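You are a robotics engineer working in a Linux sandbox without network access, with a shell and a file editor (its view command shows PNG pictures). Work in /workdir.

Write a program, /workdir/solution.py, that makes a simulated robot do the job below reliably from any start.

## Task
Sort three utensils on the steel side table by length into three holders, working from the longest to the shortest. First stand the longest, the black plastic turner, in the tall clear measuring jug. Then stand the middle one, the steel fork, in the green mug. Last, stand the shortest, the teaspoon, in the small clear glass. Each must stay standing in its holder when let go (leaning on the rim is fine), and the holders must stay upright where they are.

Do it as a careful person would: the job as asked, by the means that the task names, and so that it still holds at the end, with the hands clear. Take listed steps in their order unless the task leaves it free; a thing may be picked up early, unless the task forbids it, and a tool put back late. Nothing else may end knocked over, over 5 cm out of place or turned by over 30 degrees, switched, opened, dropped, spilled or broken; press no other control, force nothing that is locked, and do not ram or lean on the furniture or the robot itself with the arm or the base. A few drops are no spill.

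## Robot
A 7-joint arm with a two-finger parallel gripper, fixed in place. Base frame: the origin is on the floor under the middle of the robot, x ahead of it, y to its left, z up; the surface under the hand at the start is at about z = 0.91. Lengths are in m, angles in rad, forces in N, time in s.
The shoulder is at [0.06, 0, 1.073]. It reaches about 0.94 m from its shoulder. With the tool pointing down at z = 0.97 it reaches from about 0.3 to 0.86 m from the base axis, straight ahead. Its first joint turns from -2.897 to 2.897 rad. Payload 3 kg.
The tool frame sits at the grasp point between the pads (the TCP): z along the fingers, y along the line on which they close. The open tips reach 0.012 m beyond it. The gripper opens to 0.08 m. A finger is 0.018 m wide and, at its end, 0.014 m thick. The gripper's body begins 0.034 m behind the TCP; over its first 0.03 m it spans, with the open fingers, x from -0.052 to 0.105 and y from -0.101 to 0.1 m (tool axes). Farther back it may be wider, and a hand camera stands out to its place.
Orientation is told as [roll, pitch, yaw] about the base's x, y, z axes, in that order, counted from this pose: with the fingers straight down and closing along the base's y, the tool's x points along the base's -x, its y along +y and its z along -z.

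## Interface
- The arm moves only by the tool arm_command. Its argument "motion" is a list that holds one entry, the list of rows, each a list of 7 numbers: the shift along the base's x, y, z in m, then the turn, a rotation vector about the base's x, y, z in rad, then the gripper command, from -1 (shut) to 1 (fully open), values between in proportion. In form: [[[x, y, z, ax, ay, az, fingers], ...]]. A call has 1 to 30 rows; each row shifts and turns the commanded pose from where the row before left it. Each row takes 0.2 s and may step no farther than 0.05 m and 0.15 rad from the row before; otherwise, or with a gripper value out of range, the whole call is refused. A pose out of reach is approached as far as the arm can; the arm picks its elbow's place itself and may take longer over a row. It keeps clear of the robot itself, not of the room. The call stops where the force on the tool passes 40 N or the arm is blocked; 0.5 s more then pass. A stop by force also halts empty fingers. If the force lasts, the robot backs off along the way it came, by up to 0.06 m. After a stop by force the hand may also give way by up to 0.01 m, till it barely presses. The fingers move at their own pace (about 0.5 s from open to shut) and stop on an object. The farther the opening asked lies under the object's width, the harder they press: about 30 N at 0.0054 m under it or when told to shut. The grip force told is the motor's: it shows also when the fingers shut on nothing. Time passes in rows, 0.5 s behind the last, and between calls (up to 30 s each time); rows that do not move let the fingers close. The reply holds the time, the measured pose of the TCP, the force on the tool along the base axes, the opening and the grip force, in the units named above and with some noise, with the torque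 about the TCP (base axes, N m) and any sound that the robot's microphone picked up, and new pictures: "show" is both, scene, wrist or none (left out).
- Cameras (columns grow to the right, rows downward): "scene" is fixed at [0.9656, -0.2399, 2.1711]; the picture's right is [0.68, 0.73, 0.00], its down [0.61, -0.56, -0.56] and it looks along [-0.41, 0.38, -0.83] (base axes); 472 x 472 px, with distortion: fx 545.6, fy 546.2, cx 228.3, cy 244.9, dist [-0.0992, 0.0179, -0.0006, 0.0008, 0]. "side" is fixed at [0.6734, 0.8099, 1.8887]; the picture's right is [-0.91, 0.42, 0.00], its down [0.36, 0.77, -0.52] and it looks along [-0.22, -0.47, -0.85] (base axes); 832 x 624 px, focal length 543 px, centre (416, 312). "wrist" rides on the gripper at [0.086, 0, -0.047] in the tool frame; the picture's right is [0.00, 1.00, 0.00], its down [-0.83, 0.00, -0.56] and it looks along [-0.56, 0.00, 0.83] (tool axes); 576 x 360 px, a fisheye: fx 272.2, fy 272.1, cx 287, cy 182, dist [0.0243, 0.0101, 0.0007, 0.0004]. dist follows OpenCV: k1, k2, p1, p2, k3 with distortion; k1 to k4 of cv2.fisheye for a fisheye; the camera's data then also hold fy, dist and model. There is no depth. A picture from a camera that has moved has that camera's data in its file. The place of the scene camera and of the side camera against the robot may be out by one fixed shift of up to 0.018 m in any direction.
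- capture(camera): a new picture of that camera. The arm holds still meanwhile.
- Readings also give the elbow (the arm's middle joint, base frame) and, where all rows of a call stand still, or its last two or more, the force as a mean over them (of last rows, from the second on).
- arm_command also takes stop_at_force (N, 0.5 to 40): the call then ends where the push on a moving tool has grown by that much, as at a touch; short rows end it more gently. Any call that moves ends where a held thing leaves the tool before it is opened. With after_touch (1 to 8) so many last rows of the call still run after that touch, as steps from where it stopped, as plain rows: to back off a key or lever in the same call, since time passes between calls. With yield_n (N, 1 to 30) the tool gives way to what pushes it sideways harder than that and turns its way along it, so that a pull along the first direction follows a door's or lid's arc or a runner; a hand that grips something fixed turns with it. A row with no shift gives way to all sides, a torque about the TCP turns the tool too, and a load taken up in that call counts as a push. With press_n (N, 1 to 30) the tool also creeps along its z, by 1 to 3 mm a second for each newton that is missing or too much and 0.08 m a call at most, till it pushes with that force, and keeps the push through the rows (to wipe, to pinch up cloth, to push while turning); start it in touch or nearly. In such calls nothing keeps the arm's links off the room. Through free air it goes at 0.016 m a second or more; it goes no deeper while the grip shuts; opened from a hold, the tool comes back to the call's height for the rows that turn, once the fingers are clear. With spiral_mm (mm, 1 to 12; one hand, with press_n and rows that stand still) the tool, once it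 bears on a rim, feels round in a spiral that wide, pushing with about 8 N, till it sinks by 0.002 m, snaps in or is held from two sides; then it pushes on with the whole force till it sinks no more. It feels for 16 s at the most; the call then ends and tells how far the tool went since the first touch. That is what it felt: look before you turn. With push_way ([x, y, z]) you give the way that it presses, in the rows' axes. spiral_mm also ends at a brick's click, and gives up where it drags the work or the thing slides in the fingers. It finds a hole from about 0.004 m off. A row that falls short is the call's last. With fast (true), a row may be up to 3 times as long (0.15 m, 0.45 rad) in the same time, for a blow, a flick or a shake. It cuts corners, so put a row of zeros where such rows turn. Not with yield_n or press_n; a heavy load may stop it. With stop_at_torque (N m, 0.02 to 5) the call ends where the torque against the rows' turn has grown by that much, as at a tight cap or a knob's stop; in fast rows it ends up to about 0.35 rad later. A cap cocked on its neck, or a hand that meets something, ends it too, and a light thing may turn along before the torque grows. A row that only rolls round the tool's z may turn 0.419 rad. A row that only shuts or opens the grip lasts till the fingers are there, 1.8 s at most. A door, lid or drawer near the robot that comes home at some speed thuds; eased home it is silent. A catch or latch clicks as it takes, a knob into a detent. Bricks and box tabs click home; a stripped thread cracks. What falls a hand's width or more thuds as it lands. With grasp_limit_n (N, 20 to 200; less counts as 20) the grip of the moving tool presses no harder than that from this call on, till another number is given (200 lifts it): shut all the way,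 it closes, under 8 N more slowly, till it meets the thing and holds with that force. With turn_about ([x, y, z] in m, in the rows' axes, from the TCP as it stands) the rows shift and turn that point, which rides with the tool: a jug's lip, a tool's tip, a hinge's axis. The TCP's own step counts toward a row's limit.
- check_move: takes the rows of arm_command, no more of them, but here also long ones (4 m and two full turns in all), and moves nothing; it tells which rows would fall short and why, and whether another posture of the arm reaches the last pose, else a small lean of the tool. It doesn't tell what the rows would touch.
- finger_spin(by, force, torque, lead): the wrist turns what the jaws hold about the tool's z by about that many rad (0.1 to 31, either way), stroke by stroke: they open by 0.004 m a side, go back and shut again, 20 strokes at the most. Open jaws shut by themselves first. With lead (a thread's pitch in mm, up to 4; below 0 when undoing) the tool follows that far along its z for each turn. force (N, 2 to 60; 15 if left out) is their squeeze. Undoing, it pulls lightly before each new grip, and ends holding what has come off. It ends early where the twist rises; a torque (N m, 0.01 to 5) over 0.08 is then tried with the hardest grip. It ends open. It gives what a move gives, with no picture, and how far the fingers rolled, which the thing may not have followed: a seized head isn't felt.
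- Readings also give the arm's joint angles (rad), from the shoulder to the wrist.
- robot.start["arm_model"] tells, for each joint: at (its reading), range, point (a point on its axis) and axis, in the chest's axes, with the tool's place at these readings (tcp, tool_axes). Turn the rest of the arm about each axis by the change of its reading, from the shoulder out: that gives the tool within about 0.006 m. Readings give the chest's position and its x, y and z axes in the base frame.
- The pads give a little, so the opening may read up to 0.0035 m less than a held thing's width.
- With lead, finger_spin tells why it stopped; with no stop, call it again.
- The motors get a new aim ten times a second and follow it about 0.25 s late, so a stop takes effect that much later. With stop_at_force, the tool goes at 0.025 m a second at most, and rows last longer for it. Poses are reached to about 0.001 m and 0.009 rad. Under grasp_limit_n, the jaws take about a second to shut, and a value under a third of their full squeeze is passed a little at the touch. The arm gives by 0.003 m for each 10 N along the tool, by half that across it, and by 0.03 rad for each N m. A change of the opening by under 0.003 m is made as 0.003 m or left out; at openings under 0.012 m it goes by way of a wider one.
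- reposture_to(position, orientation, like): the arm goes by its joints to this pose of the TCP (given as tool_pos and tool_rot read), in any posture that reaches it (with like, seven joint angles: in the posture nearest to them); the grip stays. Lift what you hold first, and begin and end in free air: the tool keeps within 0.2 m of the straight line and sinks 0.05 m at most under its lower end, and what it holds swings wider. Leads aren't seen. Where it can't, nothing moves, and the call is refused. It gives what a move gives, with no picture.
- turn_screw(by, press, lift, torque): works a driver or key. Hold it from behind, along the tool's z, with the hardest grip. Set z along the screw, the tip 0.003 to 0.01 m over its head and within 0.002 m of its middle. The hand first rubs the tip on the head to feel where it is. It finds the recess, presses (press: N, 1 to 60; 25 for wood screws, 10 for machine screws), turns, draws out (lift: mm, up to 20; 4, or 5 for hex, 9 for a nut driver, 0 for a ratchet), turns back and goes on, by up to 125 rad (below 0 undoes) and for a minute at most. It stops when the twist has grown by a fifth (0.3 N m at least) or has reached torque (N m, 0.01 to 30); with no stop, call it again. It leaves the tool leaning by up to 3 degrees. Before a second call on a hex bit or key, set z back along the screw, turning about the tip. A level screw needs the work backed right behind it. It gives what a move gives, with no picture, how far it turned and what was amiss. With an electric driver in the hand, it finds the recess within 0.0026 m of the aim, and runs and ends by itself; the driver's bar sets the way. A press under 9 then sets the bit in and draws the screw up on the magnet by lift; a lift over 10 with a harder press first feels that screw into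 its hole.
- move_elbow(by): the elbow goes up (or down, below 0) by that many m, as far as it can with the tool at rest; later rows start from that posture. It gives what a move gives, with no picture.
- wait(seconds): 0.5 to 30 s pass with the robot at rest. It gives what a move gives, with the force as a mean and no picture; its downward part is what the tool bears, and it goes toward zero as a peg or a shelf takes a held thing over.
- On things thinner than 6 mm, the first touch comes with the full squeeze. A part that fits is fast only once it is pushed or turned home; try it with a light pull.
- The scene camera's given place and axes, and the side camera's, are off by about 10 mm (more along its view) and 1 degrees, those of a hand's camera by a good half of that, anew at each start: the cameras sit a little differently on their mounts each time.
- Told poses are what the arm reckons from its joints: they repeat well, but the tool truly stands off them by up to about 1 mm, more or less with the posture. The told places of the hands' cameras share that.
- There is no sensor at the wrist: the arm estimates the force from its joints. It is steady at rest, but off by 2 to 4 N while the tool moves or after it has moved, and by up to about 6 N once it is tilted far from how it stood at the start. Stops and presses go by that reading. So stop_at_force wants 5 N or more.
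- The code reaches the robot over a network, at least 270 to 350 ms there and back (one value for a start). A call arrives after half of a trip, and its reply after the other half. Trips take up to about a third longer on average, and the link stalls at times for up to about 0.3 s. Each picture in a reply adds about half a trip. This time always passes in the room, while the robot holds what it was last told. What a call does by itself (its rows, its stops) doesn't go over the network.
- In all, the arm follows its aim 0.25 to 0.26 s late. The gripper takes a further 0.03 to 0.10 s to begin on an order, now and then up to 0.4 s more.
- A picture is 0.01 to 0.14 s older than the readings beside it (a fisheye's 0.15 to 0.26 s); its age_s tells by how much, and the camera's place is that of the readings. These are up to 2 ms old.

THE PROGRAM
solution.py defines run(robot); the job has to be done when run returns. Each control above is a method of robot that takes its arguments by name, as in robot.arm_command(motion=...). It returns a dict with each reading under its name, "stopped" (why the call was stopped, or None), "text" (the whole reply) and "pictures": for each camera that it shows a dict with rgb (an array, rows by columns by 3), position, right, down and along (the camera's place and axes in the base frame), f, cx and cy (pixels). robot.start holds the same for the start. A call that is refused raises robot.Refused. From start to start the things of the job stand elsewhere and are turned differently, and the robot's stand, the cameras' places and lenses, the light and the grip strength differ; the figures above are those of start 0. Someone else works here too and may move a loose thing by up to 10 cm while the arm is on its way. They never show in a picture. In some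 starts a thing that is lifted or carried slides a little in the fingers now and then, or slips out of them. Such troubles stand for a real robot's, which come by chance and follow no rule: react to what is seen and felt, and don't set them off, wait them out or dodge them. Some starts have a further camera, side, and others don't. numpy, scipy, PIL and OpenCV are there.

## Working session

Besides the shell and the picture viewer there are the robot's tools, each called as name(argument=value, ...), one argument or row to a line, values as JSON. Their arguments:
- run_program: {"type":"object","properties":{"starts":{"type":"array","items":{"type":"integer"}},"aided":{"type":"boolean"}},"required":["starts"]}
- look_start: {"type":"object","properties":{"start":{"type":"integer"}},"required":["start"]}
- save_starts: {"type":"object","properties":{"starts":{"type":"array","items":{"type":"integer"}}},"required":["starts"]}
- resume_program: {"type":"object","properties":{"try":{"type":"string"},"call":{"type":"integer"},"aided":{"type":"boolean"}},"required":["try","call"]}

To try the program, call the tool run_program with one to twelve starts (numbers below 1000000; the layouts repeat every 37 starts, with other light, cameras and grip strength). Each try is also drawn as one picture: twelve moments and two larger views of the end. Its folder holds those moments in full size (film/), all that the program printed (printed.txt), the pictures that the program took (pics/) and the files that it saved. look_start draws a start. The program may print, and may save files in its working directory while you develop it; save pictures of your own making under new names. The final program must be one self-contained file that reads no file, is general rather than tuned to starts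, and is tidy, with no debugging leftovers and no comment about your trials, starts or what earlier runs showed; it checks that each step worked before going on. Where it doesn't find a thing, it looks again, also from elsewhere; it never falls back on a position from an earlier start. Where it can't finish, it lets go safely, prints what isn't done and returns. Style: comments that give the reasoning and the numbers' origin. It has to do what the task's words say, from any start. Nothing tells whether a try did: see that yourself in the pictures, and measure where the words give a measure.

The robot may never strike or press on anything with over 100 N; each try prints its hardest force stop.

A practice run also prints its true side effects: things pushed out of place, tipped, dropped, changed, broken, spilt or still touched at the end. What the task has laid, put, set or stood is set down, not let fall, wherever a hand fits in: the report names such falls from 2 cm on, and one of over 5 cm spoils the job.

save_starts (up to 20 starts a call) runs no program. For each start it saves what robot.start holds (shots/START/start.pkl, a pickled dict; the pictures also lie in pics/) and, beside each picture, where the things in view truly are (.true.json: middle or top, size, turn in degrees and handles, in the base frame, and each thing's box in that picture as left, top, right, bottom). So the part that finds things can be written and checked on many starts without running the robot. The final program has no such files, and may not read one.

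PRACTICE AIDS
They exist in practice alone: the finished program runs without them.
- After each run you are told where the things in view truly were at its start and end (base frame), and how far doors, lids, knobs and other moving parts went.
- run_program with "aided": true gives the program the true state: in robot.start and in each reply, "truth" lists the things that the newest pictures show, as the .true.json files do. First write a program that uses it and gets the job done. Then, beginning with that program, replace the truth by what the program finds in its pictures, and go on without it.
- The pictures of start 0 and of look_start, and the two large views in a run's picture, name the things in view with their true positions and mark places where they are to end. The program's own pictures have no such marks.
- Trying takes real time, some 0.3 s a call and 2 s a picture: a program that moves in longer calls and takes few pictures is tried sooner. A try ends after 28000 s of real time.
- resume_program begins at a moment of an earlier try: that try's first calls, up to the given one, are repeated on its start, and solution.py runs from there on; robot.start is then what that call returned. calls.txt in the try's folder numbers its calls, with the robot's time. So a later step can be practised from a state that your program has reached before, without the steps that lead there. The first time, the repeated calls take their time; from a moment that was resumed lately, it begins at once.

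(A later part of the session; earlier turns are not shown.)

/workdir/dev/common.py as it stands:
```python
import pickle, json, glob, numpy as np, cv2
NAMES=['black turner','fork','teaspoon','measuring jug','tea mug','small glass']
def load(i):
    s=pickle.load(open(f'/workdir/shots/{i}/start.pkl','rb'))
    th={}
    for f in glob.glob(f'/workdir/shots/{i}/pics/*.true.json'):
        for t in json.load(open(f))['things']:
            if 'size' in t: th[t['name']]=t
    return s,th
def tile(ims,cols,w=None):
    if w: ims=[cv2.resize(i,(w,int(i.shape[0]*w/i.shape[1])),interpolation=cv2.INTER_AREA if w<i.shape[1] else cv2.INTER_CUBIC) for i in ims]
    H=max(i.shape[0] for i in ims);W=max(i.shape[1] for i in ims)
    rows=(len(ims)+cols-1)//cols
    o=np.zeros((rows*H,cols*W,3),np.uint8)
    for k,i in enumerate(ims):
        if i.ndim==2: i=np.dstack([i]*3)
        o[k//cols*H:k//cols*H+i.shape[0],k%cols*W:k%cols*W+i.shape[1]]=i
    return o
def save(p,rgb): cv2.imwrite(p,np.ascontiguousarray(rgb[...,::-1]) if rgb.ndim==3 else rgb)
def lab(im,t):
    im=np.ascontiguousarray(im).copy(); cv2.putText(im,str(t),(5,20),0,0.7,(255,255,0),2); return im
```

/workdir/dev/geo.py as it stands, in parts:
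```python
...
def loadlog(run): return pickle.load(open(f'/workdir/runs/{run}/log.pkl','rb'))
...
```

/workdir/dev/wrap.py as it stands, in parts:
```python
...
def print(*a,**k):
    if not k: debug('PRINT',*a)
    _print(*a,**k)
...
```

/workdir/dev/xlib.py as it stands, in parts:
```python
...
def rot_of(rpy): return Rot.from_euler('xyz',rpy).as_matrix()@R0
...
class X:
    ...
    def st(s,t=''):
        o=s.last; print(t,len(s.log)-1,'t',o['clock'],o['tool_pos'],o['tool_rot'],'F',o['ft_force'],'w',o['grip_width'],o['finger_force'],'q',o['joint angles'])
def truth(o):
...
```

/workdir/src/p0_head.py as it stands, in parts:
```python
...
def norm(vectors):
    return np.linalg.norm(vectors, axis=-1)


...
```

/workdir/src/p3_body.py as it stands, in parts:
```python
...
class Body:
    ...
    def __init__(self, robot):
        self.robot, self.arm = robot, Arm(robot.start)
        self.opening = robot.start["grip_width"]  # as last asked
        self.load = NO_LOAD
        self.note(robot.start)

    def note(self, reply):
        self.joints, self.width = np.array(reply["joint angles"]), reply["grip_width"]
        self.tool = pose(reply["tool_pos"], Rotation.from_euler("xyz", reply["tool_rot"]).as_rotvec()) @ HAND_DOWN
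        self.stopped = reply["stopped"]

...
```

```bash
cd /workdir/dev; cat > tl.py <<'E'
import sys
from geo import *
L=loadlog(sys.argv[1]); a,b=int(sys.argv[2]),int(sys.argv[3]); names=sys.argv[4:] ; last={}
for i,(n,k,o) in enumerate(L):
    s=''
    for t in o.get('truth') or []:
        if any(x in t['name'] for x in names):
            v=(t['centre'],t['yaw'],t['tilt'])
            if last.get(t['name'])!=v: s+=f" {t['name']} {v}"
            last[t['name']]=v
    if a<=i<=b and (s or n!='capture'): print(i,n[:5],o.get('clock',''),o.get('tool_pos',''),o.get('grip_width',''),o.get('finger_force',''),(o.get('stopped') or '')[:70],s, o['text'][o['text'].find('sound'):][:60] if 'sound' in o['text'] else '')
E
python tl.py 008_start4 45 150 fork spoon
```

```text
45 arm_c 64.2 [0.4551, 0.4091, 0.9408] 0.0301 0.1   
46 arm_c 65.6 [0.455, 0.4086, 0.9258] 0.0301 0.0   
47 arm_c 67.0 [0.455, 0.4088, 0.9261] 0.0083 20.1   
48 arm_c 68.4 [0.4551, 0.4085, 0.9833] 0.0 15.6 stopped in row 3: the held thing left the tool; the commanded pose is   fork ([0.473, 0.389, 0.921], -48.0, 0) 
49 arm_c 69.8 [0.4553, 0.4085, 0.9831] 0.03 0.1   
50 arm_c 71.2 [0.4551, 0.4085, 1.0338] 0.03 0.1   
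53 arm_c 73.5 [0.4552, 0.4086, 1.0336] 0.03 0.1   
54 repos 75.3 [0.4541, 0.4103, 1.0063] 0.03 0.0   
57 arm_c 78.0 [0.4545, 0.4094, 0.9407] 0.03 0.0   
58 arm_c 79.4 [0.4544, 0.4096, 0.9262] 0.03 0.1   
59 arm_c 80.9 [0.4543, 0.4097, 0.9263] 0.0083 19.7   
60 arm_c 82.5 [0.4541, 0.4099, 0.9974] 0.0 15.0 stopped in row 4: the held thing left the tool; the commanded pose is   fork ([0.469, 0.393, 0.921], -48.0, 0) 
61 arm_c 84.1 [0.4538, 0.4103, 0.9976] 0.03 0.0   
62 arm_c 85.5 [0.4537, 0.4098, 1.0476] 0.03 0.2   
65 arm_c 87.8 [0.4537, 0.4098, 1.0474] 0.03 0.1   
66 repos 89.6 [0.4504, 0.4144, 1.0059] 0.03 0.1   
69 arm_c 92.3 [0.4504, 0.4137, 0.9417] 0.03 0.1   
70 arm_c 94.0 [0.4506, 0.4134, 0.926] 0.03 0.1   
71 arm_c 95.4 [0.4505, 0.4135, 0.926] 0.0083 19.8   
72 arm_c 97.0 [0.45, 0.413, 1.0061] 0.0083 20.0   fork ([0.468, 0.393, 1.001], -48.0, 0) 
74 repos 99.7 [0.4384, 0.3651, 1.1038] 0.0083 19.1   fork ([0.455, 0.346, 1.092], -48.0, 17) 
75 repos 101.4 [0.4229, 0.3, 1.1538] 0.0083 19.3   fork ([0.433, 0.286, 1.132], -46.0, 46) 
76 repos 102.9 [0.4146, 0.2658, 1.1738] 0.0083 20.0   fork ([0.42, 0.258, 1.148], -41.0, 62) 
77 repos 104.4 [0.4055, 0.2272, 1.1493] 0.0083 20.4   fork ([0.404, 0.228, 1.122], -14.0, 82) 
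78 captu       fork ([0.404, 0.228, 1.122], -15.0, 82) 
80 arm_c 111.3 [0.4041, 0.2277, 1.0401] 0.0083 20.0 stopped in row 23: the force on the tool changed by as much as was ask  fork ([0.403, 0.228, 1.012], -18.0, 82) 
83 arm_c 113.9 [0.4053, 0.2279, 1.0399] 0.0301 0.2   fork ([0.388, 0.23, 0.998], -15.0, 61) 
86 arm_c 116.5 [0.4053, 0.2279, 1.0399] 0.0601 0.0   
87 arm_c 118.1 [0.4279, 0.2213, 1.0949] 0.0601 0.0   
90 arm_c 120.6 [0.428, 0.2212, 1.0947] 0.0282 0.2   
91 repos 122.9 [0.4606, 0.2695, 1.0769] 0.0282 0.0   
92 repos 124.8 [0.4944, 0.3163, 1.0595] 0.0282 0.1   
93 repos 126.7 [0.5279, 0.3649, 1.0416] 0.0282 0.1   
94 repos 128.6 [0.5609, 0.4129, 1.0244] 0.0282 0.0   
95 repos 130.5 [0.5942, 0.46, 1.0059] 0.0282 0.1   
98 arm_c 133.3 [0.5937, 0.4602, 0.9417] 0.0282 0.1   
99 arm_c 134.9 [0.5948, 0.4599, 0.9253] 0.0282 0.0   
100 arm_c 136.3 [0.5947, 0.46, 0.9253] 0.0067 19.7   teaspoon ([0.566, 0.46, 0.917], 180.0, 2) 
101 arm_c 138.3 [0.5945, 0.4602, 1.0053] 0.0067 19.4   teaspoon ([0.566, 0.46, 0.997], 180.0, 2) 
103 repos 140.7 [0.5659, 0.4798, 1.0434] 0.0 13.8 the held thing left the tool; the commanded pose is now the measured o  teaspoon ([0.573, 0.465, 0.917], -137.0, 19) 
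104 arm_c 142.2 [0.566, 0.4797, 1.0433] 0.0281 0.0   teaspoon ([0.573, 0.465, 0.917], -137.0, 18) 
105 arm_c 143.7 [0.5652, 0.4791, 1.0828] 0.0281 0.1   
108 arm_c 146.0 [0.5651, 0.479, 1.0825] 0.0281 0.0   
109 repos 149.0 [0.584, 0.4821, 1.0309] 0.0281 0.1   
110 repos 150.6 [0.5936, 0.4846, 1.0028] 0.0281 0.1   
113 arm_c 153.3 [0.5935, 0.484, 0.939] 0.0281 0.0   
114 arm_c 154.9 [0.5936, 0.4837, 0.9227] 0.0281 0.0   
115 arm_c 156.3 [0.5936, 0.4836, 0.9227] 0.0067 19.7   teaspoon ([0.573, 0.464, 0.917], -135.0, 17) 
116 arm_c 158.2 [0.5935, 0.484, 1.0019] 0.0067 19.7   teaspoon ([0.573, 0.464, 0.996], -135.0, 18) 
117 captu       teaspoon ([0.573, 0.464, 0.997], -135.0, 18) 
118 repos 161.8 [0.5557, 0.4713, 1.0033] 0.0067 20.1   teaspoon ([0.553, 0.443, 0.998], -95.0, 17) 
119 repos 163.8 [0.5175, 0.4595, 1.0031] 0.0067 20.0   teaspoon ([0.534, 0.436, 0.997], -54.0, 17) 
120 repos 165.0 [0.5088, 0.4573, 1.0029] 0.0067 20.2   teaspoon ([0.529, 0.437, 0.997], -45.0, 17) 
121 arm_c 166.7 [0.5097, 0.4562, 0.9377] 0.0067 19.9   teaspoon ([0.529, 0.436, 0.932], -45.0, 17) 
122 arm_c 168.6 [0.5095, 0.4573, 0.9229] 0.0067 20.0 stopped in row 4: the force on the tool changed by as much as was aske  teaspoon ([0.529, 0.437, 0.917], -44.0, 18) 
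123 arm_c 170.0 [0.5095, 0.4573, 0.9228] 0.0278 0.0   
124 arm_c 171.7 [0.5095, 0.4561, 1.0024] 0.0278 0.0   
125 arm_c 172.9 [0.5095, 0.4563, 1.0024] 0.0278 0.0   
126 repos 175.3 [0.5087, 0.4569, 1.0059] 0.0278 0.1   
127 repos 176.5 [0.5093, 0.4575, 1.0063] 0.0278 0.0   
130 arm_c 179.2 [0.5089, 0.4558, 0.9415] 0.0278 0.0   
131 arm_c 180.8 [0.5086, 0.4563, 0.9255] 0.0278 0.1   
132 arm_c 182.3 [0.5086, 0.4565, 0.9254] 0.0067 19.9   teaspoon ([0.529, 0.437, 0.917], -43.0, 14) 
133 arm_c 184.1 [0.5088, 0.4566, 1.0055] 0.0067 20.0   teaspoon ([0.529, 0.437, 0.998], -43.0, 14) 
134 captu       teaspoon ([0.529, 0.437, 0.998], -42.0, 14) 
135 repos 186.7 [0.4566, 0.509, 1.0898] 0.0 16.2 the held thing left the tool; the commanded pose is now the measured o  teaspoon ([0.379, 0.494, 0.919], 29.0, 17) 
136 arm_c 188.2 [0.4567, 0.5094, 1.0898] 0.0281 0.0   teaspoon ([0.379, 0.494, 0.917], 29.0, 18) 
137 arm_c 189.6 [0.4562, 0.5096, 1.1398] 0.0281 0.1   
140 arm_c 191.9 [0.4562, 0.5096, 1.1396] 0.0281 0.1   
141 repos 194.3 [0.398, 0.4928, 1.0624] 0.0281 0.0   
142 repos 196.0 [0.3539, 0.4803, 1.0062] 0.0281 0.1   
145 arm_c 198.8 [0.3561, 0.48, 0.9405] 0.0281 0.1   
146 arm_c 200.2 [0.3534, 0.4804, 0.9254] 0.0281 0.1   
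147 arm_c 201.6 [0.3537, 0.4806, 0.9259] 0.0065 20.2   teaspoon ([0.378, 0.495, 0.917], 32.0, 20) 
148 arm_c 203.3 [0.3543, 0.4804, 1.0054] 0.0065 20.5   teaspoon ([0.379, 0.495, 0.997], 32.0, 20) 
150 repos 206.0 [0.3401, 0.5306, 1.0932] 0.0065 20.0   teaspoon ([0.366, 0.539, 1.081], 12.0, 47) 
```

```bash
cd /workdir/dev; python tl.py 008_start2 66 87 spoon; python tl.py 008_start3 52 73 fork;  python tl.py 008_start7 83 100 spoon; python tl.py 008_start5 93 128 spoon | grep -v 'None' | cut -c1-190
cat > inhand.py <<'E'
import sys
from geo import *
from xlib import rot_of
for run in sys.argv[1:]:
    L=loadlog(run); print(run); s=''; ref=None; first={}
    for i,(n,k,o) in enumerate(L):
        if o.get('tool_pos') is not None: last=o
        held=False
        for t in o.get('truth') or []:
            c=np.array(t['centre'])
            if t['name'] in ('measuring jug','tea mug','small glass','white dish','kitchen roll','greasing pad'):
                if np.linalg.norm(first.setdefault(t['name'],c)-c)>.004: print('MOVED',i,t['name'],c-first[t['name']]); first[t['name']]=c
            if t['name'] in ('fork','teaspoon','black turner') and last['finger_force']>10 and last['grip_width']>.001 and np.linalg.norm(c-last['tool_pos'])<.11:
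                v=(c-last['tool_pos'])@rot_of(last['tool_rot'])*1e3
                if ref is None: s+=f"\n  {t['name']} {i}:{v.round(0)}"; ref=v
                elif np.linalg.norm(v-ref)>1.8: s+=f" {i}:{v.round(0)}"; ref=v
        if last['finger_force']<10 or last['grip_width']<.001: ref=None
    print(s)
E
python inhand.py 008_start{1,2,3,4,5,7,8}
```

```text
66 arm_c 83.7 [0.5503, 0.0691, 1.4102] 0.027 0.0   
67 repos 86.9 [0.6032, 0.1765, 1.2889] 0.027 0.1   
68 repos 88.6 [0.6565, 0.2858, 1.1666] 0.027 0.2   
69 repos 90.4 [0.7052, 0.3851, 1.0553] 0.027 0.0   
70 repos 91.7 [0.7277, 0.4302, 1.0054] 0.027 0.1   
73 arm_c 95.2 [0.735, 0.4331, 0.9385] 0.027 0.1   teaspoon ([0.752, 0.373, 0.917], -162.0, 18) 
74 arm_c 96.7 [0.736, 0.4324, 0.9245] 0.027 0.1   
75 arm_c 98.1 [0.736, 0.4324, 0.9244] 0.0 18.9   
76 arm_c 99.6 [0.736, 0.4324, 0.9244] 0.0281 0.0   
77 arm_c 101.0 [0.7359, 0.4323, 0.9741] 0.0281 0.1   
80 arm_c 103.4 [0.736, 0.4324, 0.9744] 0.0281 0.1   
81 repos 106.0 [0.771, 0.3789, 1.0047] 0.0281 0.0   
84 arm_c 108.8 [0.7766, 0.3816, 0.9391] 0.0281 0.0   
85 arm_c 110.4 [0.779, 0.3819, 0.9248] 0.0281 0.0   
86 arm_c 111.8 [0.779, 0.3819, 0.925] 0.0068 24.3   teaspoon ([0.752, 0.373, 0.917], -160.0, 9) 
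87 arm_c 113.5 [0.7704, 0.3783, 1.0034] 0.0068 24.7   teaspoon ([0.743, 0.37, 0.996], -161.0, 10) 
52 arm_c 76.0 [0.5749, -0.0511, 1.1602] 0.0301 0.0   
53 repos 78.6 [0.6054, 0.0471, 1.12] 0.0301 0.1   
54 repos 80.6 [0.636, 0.1454, 1.0813] 0.0301 0.1   
55 repos 82.7 [0.6665, 0.2439, 1.0415] 0.0301 0.0   
56 repos 84.7 [0.6981, 0.3418, 1.002] 0.0301 0.1   
59 arm_c 87.6 [0.7158, 0.3355, 0.9413] 0.0301 0.1   fork ([0.766, 0.276, 0.921], -18.0, 0) 
60 arm_c 89.3 [0.7204, 0.3346, 0.9256] 0.0301 0.1   
61 arm_c 90.8 [0.7205, 0.3344, 0.9255] 0.0 20.9   
62 arm_c 92.3 [0.7205, 0.3344, 0.9255] 0.0301 0.0   
63 arm_c 93.8 [0.7204, 0.3337, 0.9754] 0.0301 0.0   
66 arm_c 96.2 [0.7205, 0.3339, 0.9754] 0.0301 0.0   
67 repos 98.0 [0.7397, 0.2842, 1.0061] 0.0301 0.1   
70 arm_c 100.7 [0.7395, 0.2854, 0.9415] 0.0301 0.0   
71 arm_c 102.4 [0.7387, 0.2844, 0.9254] 0.0301 0.0   
72 arm_c 103.9 [0.7386, 0.2845, 0.9255] 0.0082 27.5   fork ([0.766, 0.276, 0.921], -17.0, 0) 
73 arm_c 105.8 [0.7402, 0.2845, 1.0058] 0.0082 27.4   fork ([0.768, 0.276, 1.001], -17.0, 1) 
85 arm_c 121.2 [0.7093, 0.537, 0.9459] 0.0281 0.1   
86 arm_c 122.9 [0.7096, 0.539, 0.9306] 0.0279 0.2   
87 arm_c 124.3 [0.7093, 0.5389, 0.9295] 0.0 24.4   teaspoon ([0.699, 0.565, 0.917], 120.0, 13) 
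88 arm_c 125.7 [0.7095, 0.5388, 0.9302] 0.0279 0.0   
89 arm_c 127.2 [0.709, 0.5389, 0.9803] 0.0279 0.1   
92 arm_c 129.3 [0.7091, 0.5387, 0.9801] 0.0279 0.0   
93 repos 135.6 [0.708, 0.529, 1.0091] 0.0279 0.1   
96 arm_c 138.2 [0.7133, 0.5386, 0.9462] 0.0279 0.0   
97 arm_c 139.8 [0.713, 0.54, 0.9305] 0.0279 0.1   
98 arm_c 141.2 [0.7131, 0.5399, 0.9305] 0.0 24.1   
99 arm_c 142.6 [0.7131, 0.5399, 0.9305] 0.0279 0.2   
100 arm_c 144.0 [0.7128, 0.5403, 0.9796] 0.0279 0.0   
93 arm_c 129.5 [0.6765, 0.5554, 0.9247] 0.0279 0.1   
94 arm_c 130.9 [0.6765, 0.5554, 0.9246] 0.0065 39.1   teaspoon ([0.655, 0.537, 0.917], -139.0, 4) 
95 arm_c 132.7 [0.6698, 0.5491, 1.0037] 0.0066 39.2   teaspoon ([0.648, 0.531, 0.996], -139.0, 4) 
97 repos 136.7 [0.6212, 0.4947, 1.0038] 0.0066 39.1   teaspoon ([0.592, 0.492, 0.999], -175.0, 8) 
98 repos 138.6 [0.5714, 0.4422, 1.0049] 0.0066 38.9   teaspoon ([0.547, 0.457, 0.998], 150.0, 6) 
99 repos 140.1 [0.5466, 0.4161, 1.0041] 0.0066 39.2   teaspoon ([0.527, 0.438, 0.997], 133.0, 4) 
100 arm_c 141.6 [0.5482, 0.4155, 0.9403] 0.0 29.8 stopped in row 4: the held thing left the tool; the commanded pose is   teaspoon ([0.533, 0.432, 0.917], 133.0, 3) 
101 arm_c 143.1 [0.5484, 0.4153, 0.9407] 0.0281 0.1   teaspoon ([0.533, 0.432, 0.917], 133.0, 5) 
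102 arm_c 144.5 [0.5482, 0.415, 0.9904] 0.0281 0.0   
105 arm_c 146.7 [0.5481, 0.415, 0.9903] 0.0281 0.1   
106 repos 149.4 [0.5491, 0.4136, 0.9944] 0.0281 0.2   
107 repos 151.3 [0.5507, 0.4129, 0.9989] 0.0281 0.0   
108 repos 153.3 [0.5518, 0.4125, 1.0032] 0.0281 0.2   
109 repos 155.0 [0.5522, 0.4115, 1.0061] 0.0281 0.0   
112 arm_c 157.6 [0.5517, 0.4117, 0.9411] 0.0281 0.0   
113 arm_c 159.2 [0.553, 0.4116, 0.9253] 0.0281 0.0   
114 arm_c 160.6 [0.553, 0.4115, 0.9254] 0.0065 38.7   teaspoon ([0.534, 0.432, 0.917], 133.0, 2) 
115 arm_c 162.1 [0.5517, 0.4118, 0.9917] 0.0 30.7 stopped in row 5: the held thing left the tool; the commanded pose is   teaspoon ([0.536, 0.426, 0.917], 130.0, 13) 
116 arm_c 163.6 [0.5519, 0.4118, 0.9919] 0.0281 0.0   
117 arm_c 165.0 [0.5515, 0.4117, 1.0415] 0.0281 0.1   
120 arm_c 167.2 [0.5519, 0.4116, 1.0417] 0.0281 0.1   
121 repos 168.9 [0.5542, 0.4042, 1.0062] 0.0281 0.0   
124 arm_c 171.5 [0.5541, 0.4045, 0.9414] 0.0281 0.1   
125 arm_c 173.2 [0.5535, 0.405, 0.9251] 0.0279 0.1   
126 arm_c 174.6 [0.5537, 0.4047, 0.9251] 0.0061 39.4   teaspoon ([0.537, 0.427, 0.917], 127.0, 12) 
127 arm_c 176.5 [0.5546, 0.4046, 1.0063] 0.0061 38.8   teaspoon ([0.537, 0.427, 0.999], 127.0, 11) 
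128 captu       teaspoon ([0.538, 0.427, 0.999], 127.0, 11) 
008_start1

  black turner 11:[-81.  -0. -25.] 18:[-80.   0. -28.]
  black turner 30:[66.  1. 53.]
  fork 61:[25.  1. 13.]
  teaspoon 91:[11. -0.  5.]
  teaspoon 107:[17. -0. 24.]
008_start2

  black turner 18:[64.  0. 56.]
  teaspoon 86:[29. -0.  2.]
  teaspoon 103:[18.  0. 23.]
008_start3

  black turner 11:[-81.  -1. -27.]
  black turner 30:[67. -0. 53.]
  fork 72:[21. -0. 20.]
  teaspoon 103:[-6.  0. 15.]
  teaspoon 126:[18.  0. 23.]
008_start4

  black turner 15:[64.  0. 54.]
  fork 47:[20. -0. 20.]
  fork 59:[20. -0. 20.]
  fork 71:[20.  0. 20.]
  teaspoon 100:[22. -0. 20.]
  teaspoon 115:[28. -0.  6.]
  teaspoon 132:[18. -0. 23.]
  teaspoon 147:[21. -1. 21.] 156:[21. -4. 23.]
008_start5

  black turner 11:[-74.  -0. -40.]
  black turner 31:[67.  0. 53.]
  fork 63:[19. -0. 20.] 66:[16.  0. 22.]
  teaspoon 94:[-29.  -0.   2.]
  teaspoon 114:[18.  0. 23.]
  teaspoon 126:[18.  1. 23.]
008_start7

  black turner 10:[-82.  -0. -26.] 14:[-82.  -0. -20.] 17:[-81.  -1. -27.]
  black turner 29:[66. -0. 54.]
  fork 59:[20.  1. 20.]
008_start8

  black turner 16:[64. -1. 56.]
  fork 50:[21. -1. 19.] 57:[20.  1. 20.]
  teaspoon 80:[23.  0. 18.]
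```

```bash
cd /workdir/dev; python - <<'E'
from common import *
from geo import *
for i in range(37):
    s,th=load(i); az=lambda p:np.degrees(np.arctan2(p[1],p[0]-.06)); a0=az(s['tool_pos'])
    A=[az(th[n]['centre'])-a0 for n in NAMES]
    print(i,np.round(s['tool_pos'],2),round(a0),'rel',round(min(A)),round(max(A)),end=' | ' if i%2==0 else '\n')
s,_=load(0); m=s['arm_model']; print(); print(np.round(m['point'],3),m['tcp'])
L=loadlog('007_start0')
ims=[cv2.resize(L[i][2]['pictures']['wrist']['rgb'][250:360,170:410],None,fx=3.3,fy=3.3,interpolation=cv2.INTER_CUBIC) for i in (96,92,81,111)]
save('a.png',tile([np.uint8(255*(i/255)**.6) for i in ims],2))
E
```

```text
0 [0.36 0.39 1.34] 52 rel -36 19 | 1 [0.49 0.04 1.3 ] 6 rel -2 58
2 [0.37 0.13 1.28] 23 rel -16 45 | 3 [0.38 0.26 1.34] 39 rel -44 31
4 [0.08 0.49 1.29] 88 rel -72 -14 | 5 [0.31 0.28 1.33] 49 rel -64 17
6 [0.37 0.37 1.29] 50 rel -49 21 | 7 [0.36 0.2  1.29] 33 rel -23 37
8 [0.16 0.37 1.27] 75 rel -86 1 | 9 [0.55 0.06 1.29] 8 rel 8 66
10 [0.12 0.52 1.32] 83 rel -72 -2 | 11 [0.25 0.29 1.27] 57 rel -54 17
12 [0.06 0.37 1.36] 90 rel -78 -16 | 13 [0.42 0.3  1.36] 41 rel -38 36
14 [ 0.5  -0.09  1.35] -12 rel 11 78 | 15 [ 0.34 -0.43  1.34] -57 rel 13 75
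16 [0.39 0.38 1.34] 49 rel -41 32 | 17 [0.43 0.23 1.34] 32 rel -47 34
18 [0.53 0.07 1.28] 8 rel -11 63 | 19 [0.25 0.32 1.36] 59 rel -67 12
20 [0.49 0.11 1.3 ] 14 rel -10 49 | 21 [ 0.47 -0.05  1.32] -6 rel 7 83
22 [0.49 0.26 1.32] 31 rel -30 36 | 23 [ 0.4  -0.05  1.36] -8 rel 6 75
24 [0.3  0.31 1.28] 52 rel -32 22 | 25 [ 0.51 -0.07  1.33] -9 rel 18 79
26 [0.31 0.42 1.28] 59 rel -45 13 | 27 [0.07 0.39 1.32] 88 rel -84 -11
28 [0.54 0.07 1.32] 9 rel -5 59 | 29 [0.47 0.08 1.32] 11 rel -4 52
30 [0.38 0.1  1.34] 17 rel -23 50 | 31 [0.25 0.4  1.27] 65 rel -41 2
32 [ 0.48 -0.12  1.36] -16 rel 15 80 | 33 [0.28 0.39 1.31] 61 rel -66 13
34 [0.53 0.11 1.32] 13 rel -14 50 | 35 [0.35 0.23 1.32] 38 rel -28 35
36 [0.41 0.03 1.3 ] 5 rel -13 72 | 
[[ 0.06   0.     0.   ]
 [ 0.06   0.     0.   ]
 [ 0.033 -0.034  0.313]
 [ 0.083  0.031  0.324]
 [ 0.309  0.317  0.47 ]
 [ 0.309  0.317  0.47 ]
 [ 0.363  0.387  0.364]] [0.3631, 0.3867, 0.2635]
```

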